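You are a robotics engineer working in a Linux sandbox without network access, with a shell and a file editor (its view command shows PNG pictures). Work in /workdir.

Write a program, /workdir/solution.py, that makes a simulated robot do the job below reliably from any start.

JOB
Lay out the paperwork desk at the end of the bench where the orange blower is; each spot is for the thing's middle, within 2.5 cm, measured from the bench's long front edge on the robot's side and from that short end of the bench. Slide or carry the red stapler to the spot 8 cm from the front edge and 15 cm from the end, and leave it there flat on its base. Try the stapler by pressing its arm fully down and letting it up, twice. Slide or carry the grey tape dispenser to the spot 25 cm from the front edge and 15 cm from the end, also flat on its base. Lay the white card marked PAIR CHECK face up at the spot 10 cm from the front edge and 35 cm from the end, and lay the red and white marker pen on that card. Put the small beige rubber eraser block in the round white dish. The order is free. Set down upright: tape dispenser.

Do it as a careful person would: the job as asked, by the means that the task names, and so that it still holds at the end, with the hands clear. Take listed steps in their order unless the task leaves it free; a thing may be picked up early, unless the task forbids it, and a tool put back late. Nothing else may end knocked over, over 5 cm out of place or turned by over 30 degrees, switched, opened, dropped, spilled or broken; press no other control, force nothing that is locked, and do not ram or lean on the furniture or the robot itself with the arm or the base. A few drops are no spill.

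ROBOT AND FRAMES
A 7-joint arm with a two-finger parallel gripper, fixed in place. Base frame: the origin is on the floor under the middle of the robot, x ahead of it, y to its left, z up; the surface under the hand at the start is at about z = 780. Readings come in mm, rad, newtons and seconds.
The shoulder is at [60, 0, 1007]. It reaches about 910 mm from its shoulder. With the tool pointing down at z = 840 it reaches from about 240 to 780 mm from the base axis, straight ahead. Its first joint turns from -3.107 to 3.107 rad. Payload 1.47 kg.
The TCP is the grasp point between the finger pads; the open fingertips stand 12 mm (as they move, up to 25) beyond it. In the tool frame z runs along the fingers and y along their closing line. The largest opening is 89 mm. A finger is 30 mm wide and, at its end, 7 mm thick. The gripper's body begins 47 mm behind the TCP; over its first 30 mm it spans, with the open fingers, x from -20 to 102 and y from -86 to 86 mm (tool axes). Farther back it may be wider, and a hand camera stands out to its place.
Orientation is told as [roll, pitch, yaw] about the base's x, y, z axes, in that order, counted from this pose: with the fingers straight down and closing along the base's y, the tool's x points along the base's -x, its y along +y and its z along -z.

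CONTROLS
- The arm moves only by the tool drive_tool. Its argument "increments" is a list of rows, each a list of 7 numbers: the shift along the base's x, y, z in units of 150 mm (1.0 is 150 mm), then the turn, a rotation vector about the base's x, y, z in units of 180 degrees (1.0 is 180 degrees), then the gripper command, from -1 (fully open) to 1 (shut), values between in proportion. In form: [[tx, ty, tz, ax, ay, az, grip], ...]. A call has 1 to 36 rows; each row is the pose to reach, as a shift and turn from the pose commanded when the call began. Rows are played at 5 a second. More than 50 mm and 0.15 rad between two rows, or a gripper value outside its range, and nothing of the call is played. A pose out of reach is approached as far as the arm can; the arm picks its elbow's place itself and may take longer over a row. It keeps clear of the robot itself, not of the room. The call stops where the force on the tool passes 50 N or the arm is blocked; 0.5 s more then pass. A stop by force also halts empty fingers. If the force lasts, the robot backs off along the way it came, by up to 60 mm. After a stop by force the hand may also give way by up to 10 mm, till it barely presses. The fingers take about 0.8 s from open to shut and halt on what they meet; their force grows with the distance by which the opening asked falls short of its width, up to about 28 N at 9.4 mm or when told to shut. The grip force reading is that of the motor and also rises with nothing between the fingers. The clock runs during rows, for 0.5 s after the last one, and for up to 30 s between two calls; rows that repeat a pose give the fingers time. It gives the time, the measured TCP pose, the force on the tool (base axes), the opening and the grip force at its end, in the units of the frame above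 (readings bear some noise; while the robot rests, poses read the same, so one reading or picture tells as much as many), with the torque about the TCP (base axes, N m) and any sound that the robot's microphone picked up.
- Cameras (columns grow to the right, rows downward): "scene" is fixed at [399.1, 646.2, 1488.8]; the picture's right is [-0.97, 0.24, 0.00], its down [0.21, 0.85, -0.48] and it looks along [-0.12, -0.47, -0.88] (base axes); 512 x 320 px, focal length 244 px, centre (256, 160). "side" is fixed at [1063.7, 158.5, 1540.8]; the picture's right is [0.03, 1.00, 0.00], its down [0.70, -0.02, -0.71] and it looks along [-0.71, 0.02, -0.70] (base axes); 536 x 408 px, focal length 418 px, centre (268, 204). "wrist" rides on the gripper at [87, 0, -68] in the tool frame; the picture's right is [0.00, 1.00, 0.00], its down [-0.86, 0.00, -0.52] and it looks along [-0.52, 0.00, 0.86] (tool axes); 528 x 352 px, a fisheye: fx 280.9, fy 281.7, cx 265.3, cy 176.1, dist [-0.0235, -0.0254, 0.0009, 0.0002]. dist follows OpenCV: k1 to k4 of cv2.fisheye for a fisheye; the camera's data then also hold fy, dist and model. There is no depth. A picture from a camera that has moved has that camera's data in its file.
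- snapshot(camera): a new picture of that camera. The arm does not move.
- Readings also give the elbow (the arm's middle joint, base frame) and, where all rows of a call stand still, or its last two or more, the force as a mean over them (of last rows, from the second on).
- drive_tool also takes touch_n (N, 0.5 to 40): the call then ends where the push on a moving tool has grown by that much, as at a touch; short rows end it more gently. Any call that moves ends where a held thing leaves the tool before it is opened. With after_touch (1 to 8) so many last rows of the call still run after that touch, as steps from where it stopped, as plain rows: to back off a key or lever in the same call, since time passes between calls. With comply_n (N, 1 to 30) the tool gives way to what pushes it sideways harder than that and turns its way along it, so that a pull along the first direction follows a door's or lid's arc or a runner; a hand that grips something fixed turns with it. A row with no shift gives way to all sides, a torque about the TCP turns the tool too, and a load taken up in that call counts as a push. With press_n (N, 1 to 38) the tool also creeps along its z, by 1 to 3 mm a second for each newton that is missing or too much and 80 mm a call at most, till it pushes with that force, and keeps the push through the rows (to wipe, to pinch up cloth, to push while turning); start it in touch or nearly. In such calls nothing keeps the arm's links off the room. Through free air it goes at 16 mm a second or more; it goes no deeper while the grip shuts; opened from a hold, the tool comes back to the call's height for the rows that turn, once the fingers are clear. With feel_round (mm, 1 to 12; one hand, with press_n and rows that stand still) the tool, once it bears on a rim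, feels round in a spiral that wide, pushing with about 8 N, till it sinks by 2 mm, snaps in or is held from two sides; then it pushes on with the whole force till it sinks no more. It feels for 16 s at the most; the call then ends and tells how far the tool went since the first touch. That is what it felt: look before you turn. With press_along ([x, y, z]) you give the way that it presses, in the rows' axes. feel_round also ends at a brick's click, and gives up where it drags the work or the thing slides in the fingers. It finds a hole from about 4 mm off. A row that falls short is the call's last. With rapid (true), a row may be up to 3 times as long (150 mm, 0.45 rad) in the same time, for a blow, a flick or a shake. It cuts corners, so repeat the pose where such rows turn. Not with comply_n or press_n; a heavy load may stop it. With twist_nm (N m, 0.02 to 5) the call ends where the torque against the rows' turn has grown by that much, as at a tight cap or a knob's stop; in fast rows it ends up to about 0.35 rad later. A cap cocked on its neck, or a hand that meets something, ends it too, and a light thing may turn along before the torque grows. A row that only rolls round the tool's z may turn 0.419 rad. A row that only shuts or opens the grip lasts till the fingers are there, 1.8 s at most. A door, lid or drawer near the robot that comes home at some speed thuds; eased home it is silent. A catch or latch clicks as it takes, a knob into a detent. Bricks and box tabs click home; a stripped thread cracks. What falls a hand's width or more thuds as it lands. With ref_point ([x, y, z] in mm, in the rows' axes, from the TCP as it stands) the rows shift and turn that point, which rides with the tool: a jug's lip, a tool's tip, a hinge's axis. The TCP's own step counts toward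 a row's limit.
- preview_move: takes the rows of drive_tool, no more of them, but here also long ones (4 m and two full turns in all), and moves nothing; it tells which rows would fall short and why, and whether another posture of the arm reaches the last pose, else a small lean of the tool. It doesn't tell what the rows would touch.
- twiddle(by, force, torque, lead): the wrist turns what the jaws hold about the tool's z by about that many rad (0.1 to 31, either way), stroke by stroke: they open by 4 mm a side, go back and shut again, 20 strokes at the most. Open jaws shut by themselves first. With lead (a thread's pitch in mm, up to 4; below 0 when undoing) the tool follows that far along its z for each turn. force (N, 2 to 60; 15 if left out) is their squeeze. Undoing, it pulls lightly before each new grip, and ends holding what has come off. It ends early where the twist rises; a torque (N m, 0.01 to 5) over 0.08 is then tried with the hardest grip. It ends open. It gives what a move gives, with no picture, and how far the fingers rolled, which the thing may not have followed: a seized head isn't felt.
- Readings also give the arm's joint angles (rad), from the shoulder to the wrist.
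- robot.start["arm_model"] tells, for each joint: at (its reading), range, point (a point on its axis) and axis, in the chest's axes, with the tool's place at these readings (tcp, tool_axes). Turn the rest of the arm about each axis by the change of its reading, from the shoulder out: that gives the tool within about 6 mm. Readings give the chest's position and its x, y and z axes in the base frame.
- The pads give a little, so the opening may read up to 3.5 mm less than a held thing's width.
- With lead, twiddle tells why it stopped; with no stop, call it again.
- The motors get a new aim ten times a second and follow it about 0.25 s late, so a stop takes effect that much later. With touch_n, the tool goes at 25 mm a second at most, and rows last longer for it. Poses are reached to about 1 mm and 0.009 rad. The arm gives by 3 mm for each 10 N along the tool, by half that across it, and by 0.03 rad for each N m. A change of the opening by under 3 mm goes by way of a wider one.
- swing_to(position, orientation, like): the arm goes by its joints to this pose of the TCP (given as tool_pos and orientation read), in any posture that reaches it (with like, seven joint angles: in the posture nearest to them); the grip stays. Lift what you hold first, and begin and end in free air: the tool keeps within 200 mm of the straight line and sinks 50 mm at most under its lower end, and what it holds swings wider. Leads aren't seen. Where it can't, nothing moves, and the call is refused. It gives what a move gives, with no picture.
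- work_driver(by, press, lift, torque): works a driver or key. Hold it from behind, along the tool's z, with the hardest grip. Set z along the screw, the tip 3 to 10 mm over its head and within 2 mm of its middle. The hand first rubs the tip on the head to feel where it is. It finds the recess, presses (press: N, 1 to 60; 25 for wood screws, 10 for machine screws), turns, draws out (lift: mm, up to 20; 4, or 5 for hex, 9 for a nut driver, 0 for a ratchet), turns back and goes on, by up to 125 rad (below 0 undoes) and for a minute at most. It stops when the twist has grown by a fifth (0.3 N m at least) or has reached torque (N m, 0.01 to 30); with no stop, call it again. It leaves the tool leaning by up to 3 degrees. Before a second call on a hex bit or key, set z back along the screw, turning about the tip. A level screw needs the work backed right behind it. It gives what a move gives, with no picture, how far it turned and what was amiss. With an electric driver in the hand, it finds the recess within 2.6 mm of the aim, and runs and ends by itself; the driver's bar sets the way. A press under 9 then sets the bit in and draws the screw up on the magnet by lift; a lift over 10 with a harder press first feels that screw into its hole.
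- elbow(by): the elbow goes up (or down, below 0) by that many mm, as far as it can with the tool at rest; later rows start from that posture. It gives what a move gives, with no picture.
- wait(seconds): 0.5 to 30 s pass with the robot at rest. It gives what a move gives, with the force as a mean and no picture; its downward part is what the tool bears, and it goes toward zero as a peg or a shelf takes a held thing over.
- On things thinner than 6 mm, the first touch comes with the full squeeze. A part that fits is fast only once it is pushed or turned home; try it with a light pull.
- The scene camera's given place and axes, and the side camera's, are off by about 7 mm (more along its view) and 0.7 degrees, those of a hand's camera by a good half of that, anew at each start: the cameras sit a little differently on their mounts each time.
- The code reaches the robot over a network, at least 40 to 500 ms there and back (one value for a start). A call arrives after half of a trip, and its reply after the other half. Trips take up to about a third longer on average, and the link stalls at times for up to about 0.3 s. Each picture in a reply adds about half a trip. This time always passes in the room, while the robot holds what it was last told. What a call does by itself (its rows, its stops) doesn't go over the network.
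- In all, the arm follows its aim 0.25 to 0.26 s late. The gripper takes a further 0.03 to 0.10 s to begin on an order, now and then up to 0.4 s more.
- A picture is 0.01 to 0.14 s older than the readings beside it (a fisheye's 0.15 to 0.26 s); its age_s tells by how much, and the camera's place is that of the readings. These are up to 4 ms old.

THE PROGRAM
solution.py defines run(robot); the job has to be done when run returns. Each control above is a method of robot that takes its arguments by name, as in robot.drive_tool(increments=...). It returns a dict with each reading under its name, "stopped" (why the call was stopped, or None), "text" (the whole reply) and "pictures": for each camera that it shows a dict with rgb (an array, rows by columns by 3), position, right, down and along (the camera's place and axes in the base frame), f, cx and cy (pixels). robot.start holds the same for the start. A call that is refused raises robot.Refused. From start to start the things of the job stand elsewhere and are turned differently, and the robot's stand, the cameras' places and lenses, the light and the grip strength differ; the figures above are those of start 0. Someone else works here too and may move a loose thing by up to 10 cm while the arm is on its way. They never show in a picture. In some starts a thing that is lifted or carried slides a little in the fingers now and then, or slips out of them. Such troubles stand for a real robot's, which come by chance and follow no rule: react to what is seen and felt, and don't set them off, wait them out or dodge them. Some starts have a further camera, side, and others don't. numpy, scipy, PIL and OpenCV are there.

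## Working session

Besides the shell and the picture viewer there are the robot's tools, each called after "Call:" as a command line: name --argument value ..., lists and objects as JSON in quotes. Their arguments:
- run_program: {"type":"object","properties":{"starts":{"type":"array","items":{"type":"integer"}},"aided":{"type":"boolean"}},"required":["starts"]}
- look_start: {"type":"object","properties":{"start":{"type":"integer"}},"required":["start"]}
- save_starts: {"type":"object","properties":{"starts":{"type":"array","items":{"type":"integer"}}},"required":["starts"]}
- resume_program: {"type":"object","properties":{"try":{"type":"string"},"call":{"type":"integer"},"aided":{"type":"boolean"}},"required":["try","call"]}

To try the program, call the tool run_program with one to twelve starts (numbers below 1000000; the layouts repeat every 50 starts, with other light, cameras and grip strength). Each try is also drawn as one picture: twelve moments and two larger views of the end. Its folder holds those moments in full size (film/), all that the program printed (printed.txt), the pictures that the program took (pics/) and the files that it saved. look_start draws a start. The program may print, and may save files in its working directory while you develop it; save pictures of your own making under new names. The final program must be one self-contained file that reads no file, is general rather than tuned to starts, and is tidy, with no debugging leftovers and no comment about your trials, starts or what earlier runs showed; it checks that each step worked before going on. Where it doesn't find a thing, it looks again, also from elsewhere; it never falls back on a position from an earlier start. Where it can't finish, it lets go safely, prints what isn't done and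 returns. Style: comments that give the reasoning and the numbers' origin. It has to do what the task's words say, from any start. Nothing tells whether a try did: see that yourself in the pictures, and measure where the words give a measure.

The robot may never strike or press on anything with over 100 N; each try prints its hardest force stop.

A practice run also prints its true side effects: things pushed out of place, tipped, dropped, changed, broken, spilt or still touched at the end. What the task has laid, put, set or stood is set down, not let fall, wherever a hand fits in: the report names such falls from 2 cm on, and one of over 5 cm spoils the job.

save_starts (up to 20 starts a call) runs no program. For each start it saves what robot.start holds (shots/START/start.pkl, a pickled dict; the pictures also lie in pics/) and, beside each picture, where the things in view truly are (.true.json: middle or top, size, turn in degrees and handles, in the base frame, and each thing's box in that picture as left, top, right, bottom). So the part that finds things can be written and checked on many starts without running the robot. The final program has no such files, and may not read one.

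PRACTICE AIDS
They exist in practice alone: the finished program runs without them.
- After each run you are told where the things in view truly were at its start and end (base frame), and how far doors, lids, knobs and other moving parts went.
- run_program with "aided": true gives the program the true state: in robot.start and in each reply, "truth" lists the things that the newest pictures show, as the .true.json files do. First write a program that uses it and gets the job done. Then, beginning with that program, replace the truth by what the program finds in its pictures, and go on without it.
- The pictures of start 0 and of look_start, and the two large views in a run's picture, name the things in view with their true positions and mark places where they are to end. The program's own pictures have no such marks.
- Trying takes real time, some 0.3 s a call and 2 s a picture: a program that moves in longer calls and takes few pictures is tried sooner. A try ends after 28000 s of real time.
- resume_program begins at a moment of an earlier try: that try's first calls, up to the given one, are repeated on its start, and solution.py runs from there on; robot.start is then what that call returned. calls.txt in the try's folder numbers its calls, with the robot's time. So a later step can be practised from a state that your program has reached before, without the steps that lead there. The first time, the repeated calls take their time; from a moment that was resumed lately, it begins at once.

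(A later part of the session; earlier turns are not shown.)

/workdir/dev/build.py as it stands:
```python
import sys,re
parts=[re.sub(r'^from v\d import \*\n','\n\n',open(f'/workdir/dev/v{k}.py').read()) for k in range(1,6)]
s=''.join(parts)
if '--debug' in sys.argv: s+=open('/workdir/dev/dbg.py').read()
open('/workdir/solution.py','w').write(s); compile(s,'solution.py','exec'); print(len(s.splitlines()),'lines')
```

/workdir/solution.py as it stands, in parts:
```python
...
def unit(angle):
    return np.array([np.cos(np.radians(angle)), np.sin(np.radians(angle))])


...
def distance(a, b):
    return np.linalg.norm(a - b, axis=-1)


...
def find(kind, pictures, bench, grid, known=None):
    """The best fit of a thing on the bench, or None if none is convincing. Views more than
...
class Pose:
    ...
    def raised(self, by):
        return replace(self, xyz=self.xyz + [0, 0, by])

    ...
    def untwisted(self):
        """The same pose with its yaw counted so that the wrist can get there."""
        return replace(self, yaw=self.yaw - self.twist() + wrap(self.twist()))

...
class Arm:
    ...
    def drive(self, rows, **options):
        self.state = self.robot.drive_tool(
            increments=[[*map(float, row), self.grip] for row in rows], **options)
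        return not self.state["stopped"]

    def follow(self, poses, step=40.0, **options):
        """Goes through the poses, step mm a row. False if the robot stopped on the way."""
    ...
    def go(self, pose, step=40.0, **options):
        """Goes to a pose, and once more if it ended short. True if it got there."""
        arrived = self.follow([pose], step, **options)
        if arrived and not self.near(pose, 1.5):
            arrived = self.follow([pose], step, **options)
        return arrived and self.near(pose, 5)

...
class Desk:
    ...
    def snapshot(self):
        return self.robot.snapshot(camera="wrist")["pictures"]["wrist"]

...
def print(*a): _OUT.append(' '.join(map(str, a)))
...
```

Call:
run_program --starts '[158,227,312,410,300,302]' --aided true

```text
start 158: the program ran to its end; ended at 370 s after 178 calls; force stops 1, the hardest at 50 N; side effects: none; picture: runs/028_start158/film.png
truly, at the start (base frame, mm): stapler middle [387.0, 108.0, 796.0], turned -45.0 degrees; bench end top [290.0, 304.0, 780.0], turned -45.0 degrees; stapler arm middle [388.0, 107.0, 821.0], turned to -0.0 degrees (shut 0.0, open 9.0); tape dispenser middle [571.0, -19.0, 816.0], turned -45.0 degrees; check card middle [488.0, 120.0, 781.0], turned -45.0 degrees; marker pen middle [380.0, 281.0, 789.0], turned 138.0 degrees; crepe eraser middle [366.0, 456.0, 788.0], turned 157.0 degrees; dip dish top [234.0, 527.0, 788.0], turned -137.0 degrees; short end of the ankle strap middle [594.0, 199.0, 866.0]; parcel scale tare button middle [519.0, 279.0, 799.0], slid to -0.0 (shut 0.0, open 2.0); ankle strap middle [643.0, 202.0, 843.0]; silver left shoe ankle chain middle [663.0, 212.0, 827.0], turned to 0.0 degrees (shut -70.0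, open 70.0); left party shoe middle [669.0, 266.0, 834.0], turned -41.0 degrees; parcel scale middle [541.0, 379.0, 789.0], turned -45.0 degrees; silver right shoe ankle chain middle [686.0, 188.0, 827.0], turned to 0.0 degrees (shut -70.0, open 70.0); ankle strap middle [705.0, 135.0, 841.0]
truly, at the end (base frame, mm): stapler middle [161.0, 305.0, 796.0], turned -45.0 degrees; bench end top [290.0, 304.0, 780.0], turned -45.0 degrees; stapler arm middle [162.0, 304.0, 821.0], turned to -0.0 degrees (shut 0.0, open 9.0); tape dispenser middle [280.0, 427.0, 816.0], turned -15.0 degrees; check card middle [319.0, 180.0, 781.0], turned -46.0 degrees; marker pen middle [320.0, 182.0, 791.0], turned 133.0 degrees; crepe eraser middle [236.0, 526.0, 796.0], turned 150.0 degrees; dip dish top [234.0, 527.0, 788.0], turned -137.0 degrees; dipping dish middle [234.0, 527.0, 803.0], turned -137.0 degrees; heat dial middle [391.0, 582.0, 840.0], turned to -45.0 degrees (shut -45.0, open 45.0); blower switch middle [445.0, 530.0, 836.0], turned to -12.0 degrees (shut -12.0, open 12.0); blower head middle [479.0, 621.0, 945.0], turned to -0.0 degrees (shut -30.0, open 25.0); hot-air blower middle [456.0, 598.0, 872.0], turned -45.0 degrees; parcel scale middle [541.0, 379.0, 789.0], turned -45.0 degrees; parcel scale tare button middle [519.0, 279.0, 799.0], slid to -0.0 (shut 0.0, open 2.0)
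truly, parts that move: stapler arm turns from 0 (shut) to 9 (open) degrees: -0 at the start, -0 to 9 on the way, -0 at the end; parcel scale tare button slides from 0 (shut) to 2 (open) mm: -0 at the start, -0 to -0 on the way, -0 at the end; silver left shoe ankle chain turns from -70 (shut) to 70 (open) degrees: 0 at the start, 0 to 0 on the way, 0 at the end; silver right shoe ankle chain turns from -70 (shut) to 70 (open) degrees: 0 at the start, 0 to 0 on the way, 0 at the end; heat dial turns from -45 (shut) to 45 (open) degrees: -45 at the start, -45 to -45 on the way, -45 at the end; blower switch turns from -12 (shut) to 12 (open) degrees: -12 at the start, -12 to -12 on the way, -12 at the end; blower head turns from -30 (shut) to 25 (open) degrees: -0 at the start, -0 to -0 on the way, -0 at the end
erase erase <UNWIND [1.377, -0.593, -0.23, 2.754, 2.468, -0.157, -2.56]> tape stapl stapl card card card pen <the desk is laid out> | STOPs 1
off: [2, 4, 3] pen 2 eraser 2 dish 0
cpu 28 pictures 42

start 227: the program ran to its end; ended at 475 s after 196 calls; force stops 0; side effects: none; picture: runs/028_start227/film.png
truly, at the start (base frame, mm): stapler middle [580.0, -86.0, 796.0], turned -45.0 degrees; bench end top [325.0, 339.0, 780.0], turned -45.0 degrees; stapler arm middle [581.0, -87.0, 821.0], turned to -0.0 degrees (shut 0.0, open 9.0); tape dispenser middle [624.0, -23.0, 816.0], turned -45.0 degrees; check card middle [617.0, 97.0, 781.0], turned -45.0 degrees; marker pen middle [445.0, 304.0, 789.0], turned -45.0 degrees; crepe eraser middle [376.0, 252.0, 788.0], turned 177.0 degrees; dip dish top [308.0, 497.0, 788.0], turned 20.0 degrees; short end of the ankle strap middle [693.0, 173.0, 866.0]; short end of the ankle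 strap middle [629.0, 234.0, 866.0]
truly, at the end (base frame, mm): stapler middle [197.0, 340.0, 796.0], turned -45.0 degrees; bench end top [325.0, 339.0, 780.0], turned -45.0 degrees; stapler arm middle [198.0, 339.0, 821.0], turned to -0.0 degrees (shut 0.0, open 9.0); tape dispenser middle [312.0, 455.0, 816.0], turned -5.0 degrees; check card middle [356.0, 214.0, 781.0], turned -46.0 degrees; marker pen middle [355.0, 214.0, 791.0], turned -46.0 degrees; crepe eraser middle [316.0, 535.0, 796.0], turned -177.0 degrees; dip dish top [316.0, 535.0, 788.0], turned 23.0 degrees; dipping dish middle [316.0, 535.0, 803.0], turned 23.0 degrees; heat dial middle [426.0, 617.0, 840.0], turned to -45.0 degrees (shut -45.0, open 45.0); blower switch middle [480.0, 565.0, 836.0], turned to -12.0 degrees (shut -12.0, open 12.0); blower head middle [514.0, 656.0, 945.0], turned to -0.0 degrees (shut -30.0, open 25.0); hot-air blower middle [491.0, 633.0, 872.0], turned -45.0 degrees; parcel scale middle [576.0, 414.0, 789.0], turned -45.0 degrees; parcel scale tare button middle [554.0, 314.0, 799.0], slid to -0.0 (shut 0.0, open 2.0); short end of the ankle strap middle [629.0, 234.0, 866.0]
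truly, parts that move: stapler arm turns from 0 (shut) to 9 (open) degrees: -0 at the start, -0 to 9 on the way, -0 at the end; heat dial turns from -45 (shut) to 45 (open) degrees: -45 at the start, -45 to -45 on the way, -45 at the end; blower switch turns from -12 (shut) to 12 (open) degrees: -12 at the start, -12 to -12 on the way, -12 at the end; blower head turns from -30 (shut) to 25 (open) degrees: -0 at the start, -0 to -0 on the way, -0 at the end; parcel scale tare button slides from 0 (shut) to 2 (open) mm: -0 at the start, -0 to -0 on the way, -0 at the end; silver left shoe ankle chain turns from -70 (shut) to 70 (open) degrees: 0 at the start, 0 to 0 on the way, 0 at the end; silver right shoe ankle chain turns from -70 (shut) to 70 (open) degrees: 0 at the start, 0 to 0 on the way, 0 at the end
erase tape stapl stapl dish card card card card pen <the desk is laid out> | STOPs 0
off: [1, 7, 4] pen 1 eraser 0 dish 39
cpu 29 pictures 48

start 312: the program ran to its end; ended at 396 s after 165 calls; force stops 0; side effects: none; picture: runs/028_start312/film.png
truly, at the start (base frame, mm): stapler middle [655.0, 9.0, 796.0], turned -45.0 degrees; bench end top [396.0, 340.0, 780.0], turned -45.0 degrees; stapler arm middle [656.0, 8.0, 821.0], turned to -0.0 degrees (shut 0.0, open 9.0); tape dispenser middle [723.0, 70.0, 816.0], turned -45.0 degrees; check card middle [546.0, 187.0, 781.0], turned -45.0 degrees; marker pen middle [453.0, 384.0, 789.0], turned -135.0 degrees; crepe eraser middle [462.0, 296.0, 788.0], turned -17.0 degrees; dip dish top [430.0, 543.0, 788.0], turned 52.0 degrees
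truly, at the end (base frame, mm): stapler middle [270.0, 341.0, 796.0], turned -45.0 degrees; bench end top [396.0, 340.0, 780.0], turned -45.0 degrees; stapler arm middle [271.0, 340.0, 821.0], turned to -0.0 degrees (shut 0.0, open 9.0); tape dispenser middle [387.0, 457.0, 816.0], turned -55.0 degrees; check card middle [427.0, 213.0, 781.0], turned -47.0 degrees; marker pen middle [429.0, 214.0, 791.0], turned 134.0 degrees; crepe eraser middle [430.0, 542.0, 796.0], turned 15.0 degrees; dip dish top [430.0, 542.0, 788.0], turned 52.0 degrees; dipping dish middle [430.0, 542.0, 803.0], turned 52.0 degrees; heat dial middle [497.0, 618.0, 840.0], turned to -45.0 degrees (shut -45.0, open 45.0); blower switch middle [551.0, 566.0, 836.0], turned to -12.0 degrees (shut -12.0, open 12.0); blower head middle [585.0, 656.0, 945.0], turned to -0.0 degrees (shut -30.0, open 25.0); hot-air blower middle [562.0, 633.0, 872.0], turned -45.0 degrees; parcel scale middle [647.0, 414.0, 789.0], turned -45.0 degrees; parcel scale tare button middle [625.0, 314.0, 799.0], slid to -0.0 (shut 0.0, open 2.0); hot-air blower cord middle [757.0, 633.0, 790.0]
truly, parts that move: stapler arm turns from 0 (shut) to 9 (open) degrees: -0 at the start, -0 to 9 on the way, -0 at the end; heat dial turns from -45 (shut) to 45 (open) degrees: -45 at the start, -45 to -45 on the way, -45 at the end; parcel scale tare button slides from 0 (shut) to 2 (open) mm: -0 at the start, -0 to -0 on the way, -0 at the end; silver right shoe ankle chain turns from -70 (shut) to 70 (open) degrees: 0 at the start, 0 to 0 on the way, 0 at the end; silver left shoe ankle chain turns from -70 (shut) to 70 (open) degrees: 0 at the start, 0 to 0 on the way, 0 at the end; blower head turns from -30 (shut) to 25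 (open) degrees: -0 at the start, -0 to -0 on the way, -0 at the end; blower switch turns from -12 (shut) to 12 (open) degrees: -12 at the start, -12 to -12 on the way, -12 at the end
erase tape stapl stapl card card pen NF[27]pen NF[29]pen pen <the desk is laid out> | STOPs 0
off: [2, 4, 3] pen 2 eraser 0 dish 1
cpu 31 pictures 41

start 410: the program ran to its end; ended at 389 s after 173 calls; force stops 0; side effects: none; picture: runs/028_start410/film.png
truly, at the start (base frame, mm): stapler middle [614.0, -61.0, 796.0], turned -45.0 degrees; bench end top [361.0, 375.0, 780.0], turned -45.0 degrees; stapler arm middle [615.0, -62.0, 821.0], turned to -0.0 degrees (shut 0.0, open 9.0); tape dispenser middle [707.0, 89.0, 816.0], turned -45.0 degrees; check card middle [553.0, 177.0, 781.0], turned -45.0 degrees; marker pen middle [481.0, 339.0, 789.0], turned -45.0 degrees; crepe eraser middle [366.0, 457.0, 788.0], turned 43.0 degrees; dip dish top [396.0, 571.0, 788.0], turned 131.0 degrees; dipping dish middle [396.0, 571.0, 803.0], turned 131.0 degrees; blower switch middle [516.0, 601.0, 836.0], turned to -12.0 degrees (shut -12.0, open 12.0); heat dial middle [462.0, 653.0, 840.0], turned to -45.0 degrees (shut -45.0, open 45.0); blower head middle [550.0, 691.0, 945.0], turned to -0.0 degrees (shut -30.0, open 25.0); parcel scale tare button middle [590.0, 349.0, 799.0], slid to -0.0 (shut 0.0, open 2.0); parcel scale middle [612.0, 449.0, 789.0], turned -45.0 degrees; hot-air blower middle [527.0, 668.0, 872.0], turned -45.0 degrees
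truly, at the end (base frame, mm): stapler middle [234.0, 376.0, 796.0], turned -45.0 degrees; bench end top [361.0, 375.0, 780.0], turned -45.0 degrees; stapler arm middle [235.0, 375.0, 821.0], turned to -0.0 degrees (shut 0.0, open 9.0); tape dispenser middle [345.0, 486.0, 816.0], turned -45.0 degrees; check card middle [392.0, 248.0, 781.0], turned -49.0 degrees; marker pen middle [393.0, 247.0, 792.0], turned -48.0 degrees; crepe eraser middle [396.0, 573.0, 796.0], turned -165.0 degrees; dip dish top [396.0, 572.0, 788.0], turned 132.0 degrees; dipping dish middle [396.0, 572.0, 803.0], turned 132.0 degrees; heat dial middle [462.0, 653.0, 840.0], turned to -45.0 degrees (shut -45.0, open 45.0); blower switch middle [516.0, 601.0, 836.0], turned to -12.0 degrees (shut -12.0, open 12.0); blower head middle [550.0, 691.0, 945.0], turned to -0.0 degrees (shut -30.0, open 25.0); hot-air blower middle [527.0, 668.0, 872.0], turned -45.0 degrees; parcel scale middle [612.0, 449.0, 789.0], turned -45.0 degrees; parcel scale tare button middle [590.0, 349.0, 799.0], slid to -0.0 (shut 0.0, open 2.0); short end of the ankle strap middle [665.0, 270.0, 866.0]
truly, parts that move: stapler arm turns from 0 (shut) to 9 (open) degrees: -0 at the start, -0 to 9 on the way, -0 at the end; blower switch turns from -12 (shut) to 12 (open) degrees: -12 at the start, -12 to -12 on the way, -12 at the end; heat dial turns from -45 (shut) to 45 (open) degrees: -45 at the start, -45 to -45 on the way, -45 at the end; blower head turns from -30 (shut) to 25 (open) degrees: -0 at the start, -0 to -0 on the way, -0 at the end; parcel scale tare button slides from 0 (shut) to 2 (open) mm: -0 at the start, -0 to -0 on the way, -0 at the end; silver left shoe ankle chain turns from -70 (shut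) to 70 (open) degrees: 0 at the start, 0 to 0 on the way, 0 at the end; silver right shoe ankle chain turns from -70 (shut) to 70 (open) degrees: 0 at the start, 0 to 0 on the way, 0 at the end; top drawer slides from 0 (shut) to 315 (open) mm: 0 at the start, 0 to 0 on the way, 0 at the end
erase tape stapl stapl card card pen <the marker pen slipped out of the fingers> pen <the desk is laid out> | STOPs 1
off: [1, 13, 3] pen 1 eraser 1 dish 1
cpu 31 pictures 41

start 300: the program ran to its end; ended at 349 s after 157 calls; force stops 0; side effects: none; picture: runs/028_start300/film.png
truly, at the start (base frame, mm): stapler middle [645.0, -48.0, 796.0], turned -45.0 degrees; bench end top [325.0, 340.0, 780.0], turned -45.0 degrees; stapler arm middle [646.0, -49.0, 821.0], turned to -0.0 degrees (shut 0.0, open 9.0); tape dispenser middle [682.0, 26.0, 816.0], turned -45.0 degrees; check card middle [523.0, 156.0, 781.0], turned -45.0 degrees; marker pen middle [473.0, 291.0, 789.0], turned 115.0 degrees; crepe eraser middle [343.0, 439.0, 788.0], turned 1.0 degrees; dip dish top [287.0, 549.0, 788.0], turned -40.0 degrees; parcel scale tare button middle [554.0, 314.0, 799.0], slid to -0.0 (shut 0.0, open 2.0); blower switch middle [480.0, 566.0, 836.0], turned to -12.0 degrees (shut -12.0, open 12.0); dipping dish middle [287.0, 549.0, 803.0], turned -40.0 degrees; parcel scale middle [576.0, 414.0, 789.0], turned -45.0 degrees; blower head middle [514.0, 656.0, 945.0], turned to -0.0 degrees (shut -30.0, open 25.0); heat dial middle [426.0, 617.0, 840.0], turned to -45.0 degrees (shut -45.0, open 45.0); ankle strap middle [678.0, 238.0, 843.0]
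truly, at the end (base frame, mm): stapler middle [197.0, 341.0, 796.0], turned -45.0 degrees; bench end top [325.0, 340.0, 780.0], turned -45.0 degrees; stapler arm middle [198.0, 340.0, 821.0], turned to -0.0 degrees (shut 0.0, open 9.0); tape dispenser middle [314.0, 454.0, 816.0], turned -15.0 degrees; check card middle [354.0, 213.0, 781.0], turned -47.0 degrees; marker pen middle [355.0, 215.0, 791.0], turned 133.0 degrees; crepe eraser middle [289.0, 548.0, 796.0], turned -15.0 degrees; dip dish top [287.0, 549.0, 788.0], turned -40.0 degrees; dipping dish middle [287.0, 549.0, 803.0], turned -40.0 degrees; heat dial middle [426.0, 617.0, 840.0], turned to -45.0 degrees (shut -45.0, open 45.0); blower switch middle [480.0, 566.0, 836.0], turned to -12.0 degrees (shut -12.0, open 12.0); blower head middle [514.0, 656.0, 945.0], turned to -0.0 degrees (shut -30.0, open 25.0); hot-air blower middle [491.0, 633.0, 872.0], turned -45.0 degrees; parcel scale middle [576.0, 414.0, 789.0], turned -45.0 degrees; parcel scale tare button middle [554.0, 314.0, 799.0], slid to -0.0 (shut 0.0, open 2.0)
truly, parts that move: stapler arm turns from 0 (shut) to 9 (open) degrees: -0 at the start, -0 to 9 on the way, -0 at the end; parcel scale tare button slides from 0 (shut) to 2 (open) mm: -0 at the start, -0 to -0 on the way, -0 at the end; blower switch turns from -12 (shut) to 12 (open) degrees: -12 at the start, -12 to -12 on the way, -12 at the end; blower head turns from -30 (shut) to 25 (open) degrees: -0 at the start, -0 to -0 on the way, -0 at the end; heat dial turns from -45 (shut) to 45 (open) degrees: -45 at the start, -45 to -45 on the way, -45 at the end; silver left shoe ankle chain turns from -70 (shut) to 70 (open) degrees: 0 at the start, 0 to 0 on the way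, 0 at the end; silver right shoe ankle chain turns from -70 (shut) to 70 (open) degrees: 0 at the start, 0 to 0 on the way, 0 at the end; top drawer slides from 0 (shut) to 315 (open) mm: 0 at the start, 0 to 0 on the way, 0 at the end
erase tape stapl stapl card card card pen <the desk is laid out> | STOPs 0
off: [1, 7, 1] pen 2 eraser 2 dish 0
cpu 26 pictures 39

start 302: the program ran to its end; ended at 339 s after 153 calls; force stops 0; side effects: none; picture: runs/028_start302/film.png
truly, at the start (base frame, mm): stapler middle [598.0, -21.0, 796.0], turned -45.0 degrees; bench end top [325.0, 339.0, 780.0], turned -45.0 degrees; stapler arm middle [599.0, -21.0, 821.0], turned to -0.0 degrees (shut 0.0, open 9.0); tape dispenser middle [696.0, 4.0, 816.0], turned -45.0 degrees; check card middle [523.0, 156.0, 781.0], turned -45.0 degrees; marker pen middle [499.0, 272.0, 789.0], turned -51.0 degrees; crepe eraser middle [305.0, 410.0, 788.0], turned -42.0 degrees; dip dish top [262.0, 554.0, 788.0], turned -89.0 degrees; parcel scale tare button middle [554.0, 314.0, 799.0], slid to -0.0 (shut 0.0, open 2.0); blower switch middle [480.0, 565.0, 836.0], turned to -12.0 degrees (shut -12.0, open 12.0); parcel scale middle [576.0, 414.0, 789.0], turned -45.0 degrees; blower head middle [514.0, 656.0, 945.0], turned to -0.0 degrees (shut -30.0, open 25.0); heat dial middle [426.0, 617.0, 840.0], turned to -45.0 degrees (shut -45.0, open 45.0); dipping dish middle [262.0, 554.0, 803.0], turned -89.0 degrees; ankle strap middle [679.0, 237.0, 843.0]; hot-air blower middle [491.0, 633.0, 872.0], turned -45.0 degrees
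truly, at the end (base frame, mm): stapler middle [196.0, 344.0, 796.0], turned -45.0 degrees; bench end top [325.0, 339.0, 780.0], turned -45.0 degrees; stapler arm middle [197.0, 343.0, 821.0], turned to -0.0 degrees (shut 0.0, open 9.0); tape dispenser middle [317.0, 460.0, 816.0], turned -5.0 degrees; check card middle [357.0, 214.0, 781.0], turned -47.0 degrees; marker pen middle [359.0, 213.0, 791.0], turned -46.0 degrees; crepe eraser middle [264.0, 554.0, 796.0], turned -46.0 degrees; dip dish top [263.0, 554.0, 788.0], turned -89.0 degrees; dipping dish middle [263.0, 554.0, 803.0], turned -89.0 degrees; heat dial middle [426.0, 617.0, 840.0], turned to -45.0 degrees (shut -45.0, open 45.0); blower switch middle [480.0, 565.0, 836.0], turned to -12.0 degrees (shut -12.0, open 12.0); blower head middle [514.0, 656.0, 945.0], turned to -0.0 degrees (shut -30.0, open 25.0); hot-air blower middle [491.0, 633.0, 872.0], turned -45.0 degrees; parcel scale middle [576.0, 414.0, 789.0], turned -45.0 degrees; parcel scale tare button middle [554.0, 314.0, 799.0], slid to -0.0 (shut 0.0, open 2.0)
truly, parts that move: stapler arm turns from 0 (shut) to 9 (open) degrees: -0 at the start, -0 to 9 on the way, -0 at the end; parcel scale tare button slides from 0 (shut) to 2 (open) mm: -0 at the start, -0 to -0 on the way, -0 at the end; blower switch turns from -12 (shut) to 12 (open) degrees: -12 at the start, -12 to -12 on the way, -12 at the end; blower head turns from -30 (shut) to 25 (open) degrees: -0 at the start, -0 to -0 on the way, -0 at the end; heat dial turns from -45 (shut) to 45 (open) degrees: -45 at the start, -45 to -45 on the way, -45 at the end; silver left shoe ankle chain turns from -70 (shut) to 70 (open) degrees: 0 at the start, 0 to 0 on the way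, 0 at the end; silver right shoe ankle chain turns from -70 (shut) to 70 (open) degrees: 0 at the start, 0 to 0 on the way, 0 at the end; top drawer slides from 0 (shut) to 315 (open) mm: 0 at the start, 0 to 0 on the way, 0 at the end
erase tape stapl stapl card card pen <the desk is laid out> | STOPs 0
off: [5, 1, 4] pen 2 eraser 1 dish 1
cpu 24 pictures 36
```

```bash
cd /workdir
cd runs; grep -B4 -A2 "STOP" 028_start158/dbg.txt | cut -c1-200; echo; grep -B5 -A10 "STOP" 028_start410/dbg.txt | cut -c1-170; echo; grep -A24 -m1 "lay the pen" 028_start312/dbg.txt | cut -c1-150
```

```text
    fit[27] card [446, 136] yaw134 s0.99 err [ 0.3 -0.1] 0 z1
   approach ('card', 'x=0 tips=2 width=0 opening=0 cost=0 turn=-255 tilt=0 y=0 firm=1', 'clear', 55.8)
      #134 t287 drive r11 uv[446, 136] h26.6 rpy[0, 0, -121] w0.2 F[0.0, 0.4, 0.3] j3 -0.3 {'touch_n': 3} TOUCH 
      #135 t288 drive r4 uv[446, 137] h26.2 rpy[0, 0, -121] w0.2 F[-3.85, -0.98, 11.65] j3 -0.3 {'press_n': 12}  
      #136 t291 drive r15 uv[375, 98] h26.7 rpy[1, 0, -122] w0.2 F[1.0, 0.4, 0.6] j3 -0.2 {'press_n': 12} STOP stopped in row 13: the force on the tool passed its limit at 50 N (the readings are from 
      #137 t294 drive r8 uv[372, 100] h158.1 rpy[0, 0, -122] w0.2 F[-0.28, 0.2, 0.54] j3 -0.2   
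      #138 t296 drive r3 uv[372, 100] h158.1 rpy[0, 0, -122] w88.7 F[0.04, 0.01, -0.01] j3 -0.2   

      #139 t325 drive r23 uv[351, 230] h58.8 rpy[0, 0, 135] w33.8 F[-0.06, 0.18, -0.23] j3 0.3 {'touch_n': 2.5}  
    fit[29] marker pen [349, 230] yaw-45 s0.73 err [-1.5  1.5] -0 z9
   approach ('marker pen', 'x=0 tips=2 width=16 opening=34 cost=0 turn=-540 tilt=0 y=0 firm=1', 'clear', 22.1)
      #141 t329 drive r13 uv[350, 230] h28.0 rpy[0, 0, 135] w33.8 F[0.2, -0.09, 0.06] j3 0.3 {'touch_n': 2.5}  
      #142 t330 drive r3 uv[350, 230] h28.1 rpy[0, 0, 135] w16.5 F[0.07, 0.17, 0.15] j3 0.3   
      #143 t334 drive r14 uv[353, 127] h38.2 rpy[0, 0, 133] w0.0 F[-0.3, 0.6, -0.8] j3 0.3  STOP stopped in row 12: the held thing left the tool; the commanded pose is no
the marker pen slipped out of the fingers
      #144 t336 drive r7 uv[354, 128] h160.1 rpy[0, 0, 133] w0.0 F[-0.41, 0.13, 0.34] j3 0.3   
      #145 t338 drive r3 uv[354, 128] h159.9 rpy[0, 0, 133] w88.7 F[-0.1, 0.09, 0.1] j3 0.3   
    fit[30] marker pen [353, 162] yaw-45 s0.79 err [-0.4  0.2] -0 z10
about to lay the pen on the card
   choose_shove ('marker pen', 0)
      #147 t341 drive r5 uv[352, 161] h159.5 rpy[0, 0, 135] w88.7 F[0.03, 0.26, -0.03] j3 0.3   
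    fit[31] marker pen [353, 162] yaw-45 s0.82 err [-0.3  0.3] -0 z10
      #149 t344 drive r3 uv[352, 161] h159.6 rpy[0, 0, 135] w33.9 F[-0.01, 0.15, -0.03] j3 0.3   
      #150 t346 drive r4 uv[353, 161] h159.5 rpy[0, 0, 135] w33.9 F[0.02, 0.02, 0.17] j3 0.3   

about to lay the pen on the card
   choose_shove ('marker pen', 60)
      #121 t294 drive r13 uv[283, 338] h157.5 rpy[0, -12, 135] w88.4 F[0.22, 0.01, 0.09] j3 0.1   
    fit[26] marker pen [251, 242] yaw-136 s0.90 err [ 1.8 -0.8] -1 z9
      #123 t298 drive r3 uv[283, 338] h157.5 rpy[0, -12, 135] w0.0 F[-0.1, -0.03, -0.03] j3 0.1   
      #124 t299 drive r4 uv[283, 337] h159.4 rpy[0, -12, 134] w0.0 F[0.07, 0.23, -0.34] j3 0.1   
      #125 t305 drive r23 uv[261, 339] h59.9 rpy[0, -12, 134] w0.0 F[0.08, -0.18, -0.11] j3 0.1 {'touch_n': 2.5}  
    NOT FOUND[27] marker pen
      #127 t308 drive r7 uv[281, 337] h159.8 rpy[0, -12, 134] w0.0 F[0.05, -0.57, -0.1] j3 0.1   
      #128 t309 drive r4 uv[283, 338] h159.5 rpy[0, -12, 134] w0.0 F[-0.02, -0.22, 0.01] j3 0.1   
      #129 t312 drive r3 uv[283, 338] h160.0 rpy[0, -12, 134] w88.5 F[0.12, 0.05, -0.13] j3 0.1   
    fit[28] marker pen [251, 242] yaw-136 s0.88 err [ 2.  -0.5] -1 z9
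      #131 t315 drive r3 uv[283, 338] h160.0 rpy[0, -12, 134] w0.0 F[0.1, 0.09, -0.12] j3 0.1   
      #132 t316 drive r4 uv[282, 338] h159.1 rpy[0, -12, 135] w0.0 F[0.04, 0.07, -0.15] j3 0.1   
      #133 t322 drive r23 uv[260, 337] h60.0 rpy[0, -12, 135] w0.0 F[-0.1, 0.36, 0.02] j3 0.1 {'touch_n': 2.5}  
    NOT FOUND[29] marker pen
   approach ('marker pen', 'x=-96 tips=3 width=0 opening=0 cost=2 turn=-450 tilt=-12 y=0 firm=1', 'clear', 11.3)
      #135 t326 drive r13 uv[255, 338] h29.2 rpy[0, -12, 134] w0.0 F[-0.01, -0.21, -0.14] j3 0.1 {'touch_n': 2.5}  
      #136 t331 drive r20 uv[253, 278] h30.6 rpy[0, -12, 134] w0.0 F[-0.09, 0.08, 0.24] j3 0.1 {'touch_n': 4}  
      #137 t333 drive r8 uv[282, 276] h160.9 rpy[0, -12, 134] w0.0 F[-0.35, -0.21, 0.41] j3 0.1   
      #138 t335 drive r3 uv[282, 276] h160.8 rpy[0, -12, 134] w88.7 F[-0.08, -0.02, 0.01] j3 0.1   
    fit[30] marker pen [250, 189] yaw-136 s0.91 err [ 1.8 -0.5] -0 z9
about to lay the pen on the card
   choose_shove ('marker pen', 0)
      #140 t342 drive r23 uv[249, 174] h158.2 rpy[0, 0, -136] w88.7 F[-0.25, -0.01, 0.16] j3 0.3   
```

```bash
cd /workdir/dev; cp ../solution.py sol_028.py; python build.py >/dev/null; cat >> ../solution.py <<'E'

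def run(robot):
    arm = Arm(robot); arm.grip = 1.0
    def card():
        for t in robot.snapshot(camera="wrist")["truth"]:
            if t["name"] == "check card": return np.array(t["centre"][:2]), t["yaw"]
    U, V = unit(-45), unit(45); C = np.array([290., 304.]) - 240 * U - 170 * V
    z0 = 780 + 26.5
    ends = [C + 345 * U + 97 * V, C + 450 * U + 137 * V]
    arm.follow([arm.pose.raised(30)])
    out = {}
    for k in range(48):
        mode = ("servo", "fixed", "fixedtouch", "servotouch")[k // 2 % 4]; yaw = (-121, -135, -150, -180, -105, -125)[k // 8]
        xy, _ = card(); goal = ends[k % 2]
        pose = Pose(np.append(xy, z0), yaw).untwisted()
        arm.go(pose.raised(12)); arm.follow([pose.raised(-4)], step=2, touch_n=3)
        level = arm.pose.xyz[2] - z0
        arm.drive([[0.0] * 6] * 4, press_n=12)
        here = arm.pose
        opt = {"servo": dict(press_n=12), "fixed": {}, "fixedtouch": dict(touch_n=20), "servotouch": dict(press_n=12, touch_n=20)}[mode]
        end = replace(here, xyz=np.append(goal, here.xyz[2]))
        try: arm.follow([end], step=8, **opt)
        except robot.Refused as e: print(mode, e)
        s = arm.state; F = s.get("mean force", s["force"]); at = arm.pose.xyz[:2]
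        arm.follow([arm.pose.raised(30)], step=15)
        c, y = card()
        out.setdefault(mode, []).append(f"{distance(at, xy):.0f}/{distance(c, at):.0f}/F{F[2]:.0f}" + ("!" + s["stopped"][11:60] if s["stopped"] else ""))
    for m in out: print(m, " ".join(out[m]))
E
```

```text
(no output)
```

Call:
resume_program --try "028_start158" --call 135 --aided true

```text
start 158: the program ran to its end; ended at 822 s after 359 calls; force stops 3, the hardest at 50 N; side effects: none; picture: runs/029_start158/film.png
truly, at the start (base frame, mm): stapler middle [387.0, 108.0, 796.0], turned -45.0 degrees; bench end top [290.0, 304.0, 780.0], turned -45.0 degrees; stapler arm middle [388.0, 107.0, 821.0], turned to -0.0 degrees (shut 0.0, open 9.0); tape dispenser middle [571.0, -19.0, 816.0], turned -45.0 degrees; check card middle [488.0, 120.0, 781.0], turned -45.0 degrees; marker pen middle [380.0, 281.0, 789.0], turned 138.0 degrees; crepe eraser middle [366.0, 456.0, 788.0], turned 157.0 degrees; dip dish top [234.0, 527.0, 788.0], turned -137.0 degrees; short end of the ankle strap middle [594.0, 199.0, 866.0]; parcel scale tare button middle [519.0, 279.0, 799.0], slid to -0.0 (shut 0.0, open 2.0); ankle strap middle [643.0, 202.0, 843.0]; silver left shoe ankle chain middle [663.0, 212.0, 827.0], turned to 0.0 degrees (shut -70.0, open 70.0); left party shoe middle [669.0, 266.0, 834.0], turned -41.0 degrees; parcel scale middle [541.0, 379.0, 789.0], turned -45.0 degrees; silver right shoe ankle chain middle [686.0, 188.0, 827.0], turned to 0.0 degrees (shut -70.0, open 70.0); ankle strap middle [705.0, 135.0, 841.0]
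truly, at the end (base frame, mm): stapler middle [161.0, 305.0, 796.0], turned -45.0 degrees; bench end top [290.0, 304.0, 780.0], turned -45.0 degrees; stapler arm middle [162.0, 304.0, 821.0], turned to -0.0 degrees (shut 0.0, open 9.0); tape dispenser middle [280.0, 427.0, 816.0], turned -15.0 degrees; check card middle [414.0, 134.0, 781.0], turned -31.0 degrees; marker pen middle [380.0, 281.0, 789.0], turned 138.0 degrees; crepe eraser middle [236.0, 526.0, 796.0], turned 150.0 degrees; dip dish top [234.0, 527.0, 788.0], turned -137.0 degrees; parcel scale tare button middle [519.0, 279.0, 799.0], slid to -0.0 (shut 0.0, open 2.0); short end of the ankle strap middle [594.0, 199.0, 866.0]; ankle strap middle [643.0, 202.0, 843.0]; left party shoe middle [669.0, 266.0, 834.0], turned -41.0 degrees; silver left shoe ankle chain middle [663.0, 212.0, 827.0], turned to 0.0 degrees (shut -70.0, open 70.0); silver right shoe ankle chain middle [686.0, 188.0, 827.0], turned to 0.0 degrees (shut -70.0, open 70.0); parcel scale middle [541.0, 379.0, 789.0], turned -45.0 degrees; ankle strap middle [705.0, 135.0, 841.0]
truly, parts that move: stapler arm turns from 0 (shut) to 9 (open) degrees: -0 at the start, -0 to 9 on the way, -0 at the end; parcel scale tare button slides from 0 (shut) to 2 (open) mm: -0 at the start, -0 to -0 on the way, -0 at the end; silver left shoe ankle chain turns from -70 (shut) to 70 (open) degrees: 0 at the start, 0 to 0 on the way, 0 at the end; silver right shoe ankle chain turns from -70 (shut) to 70 (open) degrees: 0 at the start, 0 to 0 on the way, 0 at the end; heat dial turns from -45 (shut) to 45 (open) degrees: -45 at the start, -45 to -45 on the way, -45 at the end; blower switch turns from -12 (shut) to 12 (open) degrees: -12 at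 the start, -12 to -12 on the way, -12 at the end; blower head turns from -30 (shut) to 25 (open) degrees: -0 at the start, -0 to -0 on the way, -0 at the end
servo 102/7/F12 103/9/F11 101/7/F11 102/12/F11 108/4/F12 105/9/F12 23/1/F11 108/5/F11 106/9/F12 99/8/F11 102/8/F11 101/11/F11
fixed 103/10/F8 99/9/F11 98/11/F8 99/10/F12 102/4/F9 106/8/F13 104/12/F9 98/5/F14 102/17/F9 75/6/F2!row 12: the force on the tool passed its limit at 97/7/F10 103/9/F15
fixedtouch 101/7/F11 104/6/F13 100/6/F9 103/7/F11 102/4/F10 24/3/F1!row 5: the force on the tool changed by as much a 105/10/F11 101/3/F13 84/8/F10 102/7/F11 102/11/F11 99/3/F11
servotouch 104/4/F12 105/9/F12 37/3/F0!row 7: the force on the tool passed its limit at  42/2/F12 31/2/F12 20/3/F2!row 4: the force on the tool changed by as much a 108/5/F12 103/4/F11 103/9/F11 102/8/F12 35/2/F0!row 7: the force on the tool passed its limit at  38/1/F12
```

```bash
cd /workdir/dev
python build.py >/dev/null; cat >> ../solution.py <<'E'

def run(robot):
    arm = Arm(robot); arm.grip = 1.0
    def card():
        for t in robot.snapshot(camera="wrist")["truth"]:
            if t["name"] == "check card": return np.array(t["centre"][:2]), t["yaw"]
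    U, V = unit(-45), unit(45); C = np.array([290., 304.]) - 240 * U - 170 * V
    uv = lambda p: [round(float((p - C) @ U)), round(float((p - C) @ V))]
    z0 = 780 + 26.5
    ends = [C + 345 * U + 97 * V, C + 450 * U + 137 * V]
    arm.follow([arm.pose.raised(30)])
    out = {}
    for k in range(72):
        N = (12, 8, 5)[k // 2 % 3]; yaw = (-121, -135, -150, -180, -105, -125, -200, -225, -135, -160, -110, -140)[k // 6]
        xy, _ = card(); goal = ends[k % 2]
        pose = Pose(np.append(xy, z0), yaw).untwisted()
        arm.go(pose.raised(12)); arm.follow([pose.raised(-4)], step=2, touch_n=3)
        arm.drive([[0.0] * 6] * 4, press_n=N)
        here = arm.pose
        end = replace(here, xyz=np.append(goal, here.xyz[2]))
        arm.follow([end], step=4, press_n=N, touch_n=10)
        s = arm.state; F = np.array(s["force"]); at = arm.pose.xyz[:2]
        arm.follow([arm.pose.raised(30)], step=15)
        c, y = card()
        if distance(at, goal) > 8:
            print(N, yaw, "from", uv(xy), "at", uv(at), "card", uv(c), y, "F", (F[:2] @ np.array([U, V]).T).round(1), F[2], "h", round(s["tool_pos"][2] - 780, 1), (s["stopped"] or s["text"][s["text"].find("elbow"):][30:170])[:140].replace("\n", " "))
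        else: out.setdefault(N, []).append(f"{distance(c, at):.0f}")
    for m in out: print(m, " ".join(out[m]))
E
```

```text
(no output)
```

Call:
resume_program --try "028_start158" --call 135 --aided true

```text
start 158: the program ran to its end; ended at 943 s after 534 calls; force stops 0; side effects: none; picture: runs/030_start158/film.png
truly, at the start (base frame, mm): stapler middle [387.0, 108.0, 796.0], turned -45.0 degrees; bench end top [290.0, 304.0, 780.0], turned -45.0 degrees; stapler arm middle [388.0, 107.0, 821.0], turned to -0.0 degrees (shut 0.0, open 9.0); tape dispenser middle [571.0, -19.0, 816.0], turned -45.0 degrees; check card middle [488.0, 120.0, 781.0], turned -45.0 degrees; marker pen middle [380.0, 281.0, 789.0], turned 138.0 degrees; crepe eraser middle [366.0, 456.0, 788.0], turned 157.0 degrees; dip dish top [234.0, 527.0, 788.0], turned -137.0 degrees; short end of the ankle strap middle [594.0, 199.0, 866.0]; parcel scale tare button middle [519.0, 279.0, 799.0], slid to -0.0 (shut 0.0, open 2.0); ankle strap middle [643.0, 202.0, 843.0]; silver left shoe ankle chain middle [663.0, 212.0, 827.0], turned to 0.0 degrees (shut -70.0, open 70.0); left party shoe middle [669.0, 266.0, 834.0], turned -41.0 degrees; parcel scale middle [541.0, 379.0, 789.0], turned -45.0 degrees; silver right shoe ankle chain middle [686.0, 188.0, 827.0], turned to 0.0 degrees (shut -70.0, open 70.0); ankle strap middle [705.0, 135.0, 841.0]
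truly, at the end (base frame, mm): stapler middle [161.0, 305.0, 796.0], turned -45.0 degrees; bench end top [290.0, 304.0, 780.0], turned -45.0 degrees; stapler arm middle [162.0, 304.0, 821.0], turned to -0.0 degrees (shut 0.0, open 9.0); tape dispenser middle [280.0, 427.0, 816.0], turned -15.0 degrees; check card middle [339.0, 170.0, 781.0], turned -42.0 degrees; marker pen middle [380.0, 281.0, 789.0], turned 138.0 degrees; crepe eraser middle [236.0, 526.0, 796.0], turned 150.0 degrees; dip dish top [234.0, 527.0, 788.0], turned -137.0 degrees; parcel scale tare button middle [519.0, 279.0, 799.0], slid to -0.0 (shut 0.0, open 2.0); short end of the ankle strap middle [594.0, 199.0, 866.0]; parcel scale middle [541.0, 379.0, 789.0], turned -45.0 degrees; ankle strap middle [643.0, 202.0, 843.0]; left party shoe middle [669.0, 266.0, 834.0], turned -41.0 degrees; silver left shoe ankle chain middle [663.0, 212.0, 827.0], turned to 0.0 degrees (shut -70.0, open 70.0); silver right shoe ankle chain middle [686.0, 188.0, 827.0], turned to 0.0 degrees (shut -70.0, open 70.0); ankle strap middle [705.0, 135.0, 841.0]
truly, parts that move: stapler arm turns from 0 (shut) to 9 (open) degrees: -0 at the start, -0 to -0 on the way, -0 at the end; parcel scale tare button slides from 0 (shut) to 2 (open) mm: -0 at the start, -0 to -0 on the way, -0 at the end; silver left shoe ankle chain turns from -70 (shut) to 70 (open) degrees: 0 at the start, 0 to 0 on the way, 0 at the end; silver right shoe ankle chain turns from -70 (shut) to 70 (open) degrees: 0 at the start, 0 to 0 on the way, 0 at the end
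m [362, 106] at [366, 109] card [368, 110] -44.0 F [-0.2  0.5] -0.5 h 27.0 stopped in row 3: the force on the tool changed by as much as was asked; the commanded pose now lies on the row's line, as far along as the 
5 -160 from [347, 98] at [354, 99] card [353, 102] -42.0 F [0.1 0.6] 1.6 h 26.6 stopped in row 4: the force on the tool changed by as much as was asked; the commanded pose now lies on the row's line, as far along as the 
12 -110 from [345, 100] at [362, 108] card [363, 108] -42.0 F [ 0.1 -1. ] 1.8 h 26.7 stopped in row 6: the force on the tool changed by as much as was asked; the commanded pose now lies on the row's line, as far along as the 
8 -110 from [363, 108] at [354, 104] card [353, 104] -42.0 F [ 0.9 -0.1] 1.4 h 26.8 stopped in row 5: the force on the tool changed by as much as was asked; the commanded pose now lies on the row's line, as far along as the 
8 -110 from [353, 104] at [364, 108] card [364, 109] -42.0 F [-0.3 -0.4] 1.4 h 26.9 stopped in row 5: the force on the tool changed by as much as was asked; the commanded pose now lies on the row's line, as far along as the 
5 -110 from [348, 100] at [418, 124] card [405, 123] -44.0 F [ 0.1 -1.1] 1.8 h 26.6 stopped in row 20: the force on the tool changed by as much as was asked; the commanded pose now lies on the row's line, as far along as the
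12 -140 from [405, 123] at [400, 123] card [397, 122] -43.0 F [-0.1 -0.4] 1.4 h 26.8 stopped in row 4: the force on the tool changed by as much as was asked; the commanded pose now lies on the row's line, as far along as the 
12 -140 from [397, 122] at [404, 126] card [406, 127] -43.0 F [-0.3 -0. ] 0.0 h 27.0 stopped in row 4: the force on the tool changed by as much as was asked; the commanded pose now lies on the row's line, as far along as the 
8 -140 from [406, 127] at [388, 120] card [388, 121] -43.0 F [-0.8 -0.3] 2.4 h 26.8 stopped in row 7: the force on the tool changed by as much as was asked; the commanded pose now lies on the row's line, as far along as the 
8 -140 from [388, 121] at [403, 125] card [401, 126] -43.0 F [0.7 0. ] 1.3 h 26.9 stopped in row 5: the force on the tool changed by as much as was asked; the commanded pose now lies on the row's line, as far along as the 
5 -140 from [352, 102] at [373, 111] card [369, 110] -42.0 F [0.4 0.3] 0.9 h 26.6 stopped in row 7: the force on the tool changed by as much as was asked; the commanded pose now lies on the row's line, as far along as the 
12 4 3 2
5 18 4 3 8 7 11 9 4 3 4 9
8 2
```

```bash
cd /workdir/runs; cut -c1-95 030_start158/printed.txt | awk '{print $1,$2,$4,$5,$7,$8}' | tr -d '[],' | awk '{d=sqrt(($3-$5)^2+($4-$6)^2); a[$1]=a[$1] " " int(d)} END{for(k in a) print k":",a[k]}'; ls; 
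```

```text
5:  9 3 18 16 30 8 41 16 12 31 7 74 22 8
8:  27 5 10 10 7 14 11 7 8 7 11 17 10 16 12 13 7 25 5 9 11 19 15 0
12:  1 9 10 4 3 21 7 35 7 4 10 11 9 14 8 10 12 27 18 5 8 2
003_start0
004_start0
005_start14
006_start0
007_start0
008_start104
008_start11
008_start119
008_start162
008_start17
008_start20
008_start214
008_start51
008_start65
008_start7
008_start71
008_start9
009_start0
010_start11
010_start14
010_start17
010_start19
010_start20
010_start21
011_start0
012_start0
013_start17
013_start20
013_start21
014_start15
014_start22
014_start67
014_start71
015_start101
015_start112
015_start124
015_start154
015_start176
015_start57
015_start65
015_start67
016_start113
016_start161
016_start176
016_start226
017_start113
018_start113
018_start161
018_start201
018_start226
019_start62
020_start114
020_start119
020_start124
020_start161
020_start226
020_start62
021_start114
021_start128
021_start158
021_start166
021_start227
021_start279
021_start59
021_start73
028_start158
028_start227
028_start300
028_start302
028_start312
028_start410
029_start158
030_start158
```

```bash
cd /workdir/dev; python - <<'E'
s=open('/workdir/solution.py').read()
s=s.replace("N = (12, 8, 5)[k // 2 % 3]","N = (2, 3.5, 6)[k // 2 % 3]").replace("step=4, press_n=N, touch_n=10","step=5, press_n=N, touch_n=18")
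a=s.index("        if distance(at, goal) > 8:\n            print(N, yaw")
s=s[:a]+'''        out.setdefault(N, []).append(f"{distance(at, xy):.0f}/{distance(c, at):.0f}" + ("!" + ("50" if "limit" in s["stopped"] else "") if s["stopped"] else ""))
    for m in out: print(m, " ".join(out[m]))
'''
open('/workdir/solution.py','w').write(s)
E
```

```text
(no output)
```

Call:
resume_program --try "028_start158" --call 135 --aided true

```text
start 158: the program ran to its end; ended at 1148 s after 545 calls; force stops 0; side effects: none; picture: runs/031_start158/film.png
truly, at the start (base frame, mm): stapler middle [387.0, 108.0, 796.0], turned -45.0 degrees; bench end top [290.0, 304.0, 780.0], turned -45.0 degrees; stapler arm middle [388.0, 107.0, 821.0], turned to -0.0 degrees (shut 0.0, open 9.0); tape dispenser middle [571.0, -19.0, 816.0], turned -45.0 degrees; check card middle [488.0, 120.0, 781.0], turned -45.0 degrees; marker pen middle [380.0, 281.0, 789.0], turned 138.0 degrees; crepe eraser middle [366.0, 456.0, 788.0], turned 157.0 degrees; dip dish top [234.0, 527.0, 788.0], turned -137.0 degrees; short end of the ankle strap middle [594.0, 199.0, 866.0]; parcel scale tare button middle [519.0, 279.0, 799.0], slid to -0.0 (shut 0.0, open 2.0); ankle strap middle [643.0, 202.0, 843.0]; silver left shoe ankle chain middle [663.0, 212.0, 827.0], turned to 0.0 degrees (shut -70.0, open 70.0); left party shoe middle [669.0, 266.0, 834.0], turned -41.0 degrees; parcel scale middle [541.0, 379.0, 789.0], turned -45.0 degrees; silver right shoe ankle chain middle [686.0, 188.0, 827.0], turned to 0.0 degrees (shut -70.0, open 70.0); ankle strap middle [705.0, 135.0, 841.0]
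truly, at the end (base frame, mm): stapler middle [161.0, 305.0, 796.0], turned -45.0 degrees; bench end top [290.0, 304.0, 780.0], turned -45.0 degrees; stapler arm middle [162.0, 304.0, 821.0], turned to -0.0 degrees (shut 0.0, open 9.0); tape dispenser middle [280.0, 427.0, 816.0], turned -15.0 degrees; check card middle [396.0, 146.0, 781.0], turned -33.0 degrees; marker pen middle [380.0, 281.0, 789.0], turned 138.0 degrees; crepe eraser middle [236.0, 526.0, 796.0], turned 150.0 degrees; dip dish top [234.0, 527.0, 788.0], turned -137.0 degrees; parcel scale tare button middle [519.0, 279.0, 799.0], slid to -0.0 (shut 0.0, open 2.0); short end of the ankle strap middle [594.0, 199.0, 866.0]; ankle strap middle [643.0, 202.0, 843.0]; left party shoe middle [669.0, 266.0, 834.0], turned -41.0 degrees; silver left shoe ankle chain middle [663.0, 212.0, 827.0], turned to 0.0 degrees (shut -70.0, open 70.0); silver right shoe ankle chain middle [686.0, 188.0, 827.0], turned to 0.0 degrees (shut -70.0, open 70.0); parcel scale middle [541.0, 379.0, 789.0], turned -45.0 degrees; ankle strap middle [705.0, 135.0, 841.0]
truly, parts that move: stapler arm turns from 0 (shut) to 9 (open) degrees: -0 at the start, -0 to -0 on the way, -0 at the end; parcel scale tare button slides from 0 (shut) to 2 (open) mm: -0 at the start, -0 to -0 on the way, -0 at the end; silver left shoe ankle chain turns from -70 (shut) to 70 (open) degrees: 0 at the start, 0 to 0 on the way, 0 at the end; silver right shoe ankle chain turns from -70 (shut) to 70 (open) degrees: 0 at the start, 0 to 0 on the way, 0 at the end
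2 106/50 63/35 93/50 63/36 91/49 63/40 90/39 74/41 91/48 66/37 98/47 66/35 93/54 59/37 96/48 66/35 92/41 72/41 93/40 74/38 98/48 66/36 99/43 70/37
3.5 79/31 83/34 77/30 83/35 73/26 88/35 72/26 87/25 77/28 85/33 78/18 94/37 76/24 89/27 79/22 91/39 72/25 88/39 76/28 86/29 78/23 90/25 76/17 96/39
6 80/11 102/19 78/12 100/21 78/15 97/23 88/11 102/23 79/14 99/16 76/14 100/21 86/17 97/18 74/16 97/22 74/13 100/21 85/11 102/16 87/15 97/14 74/12 100/24
```

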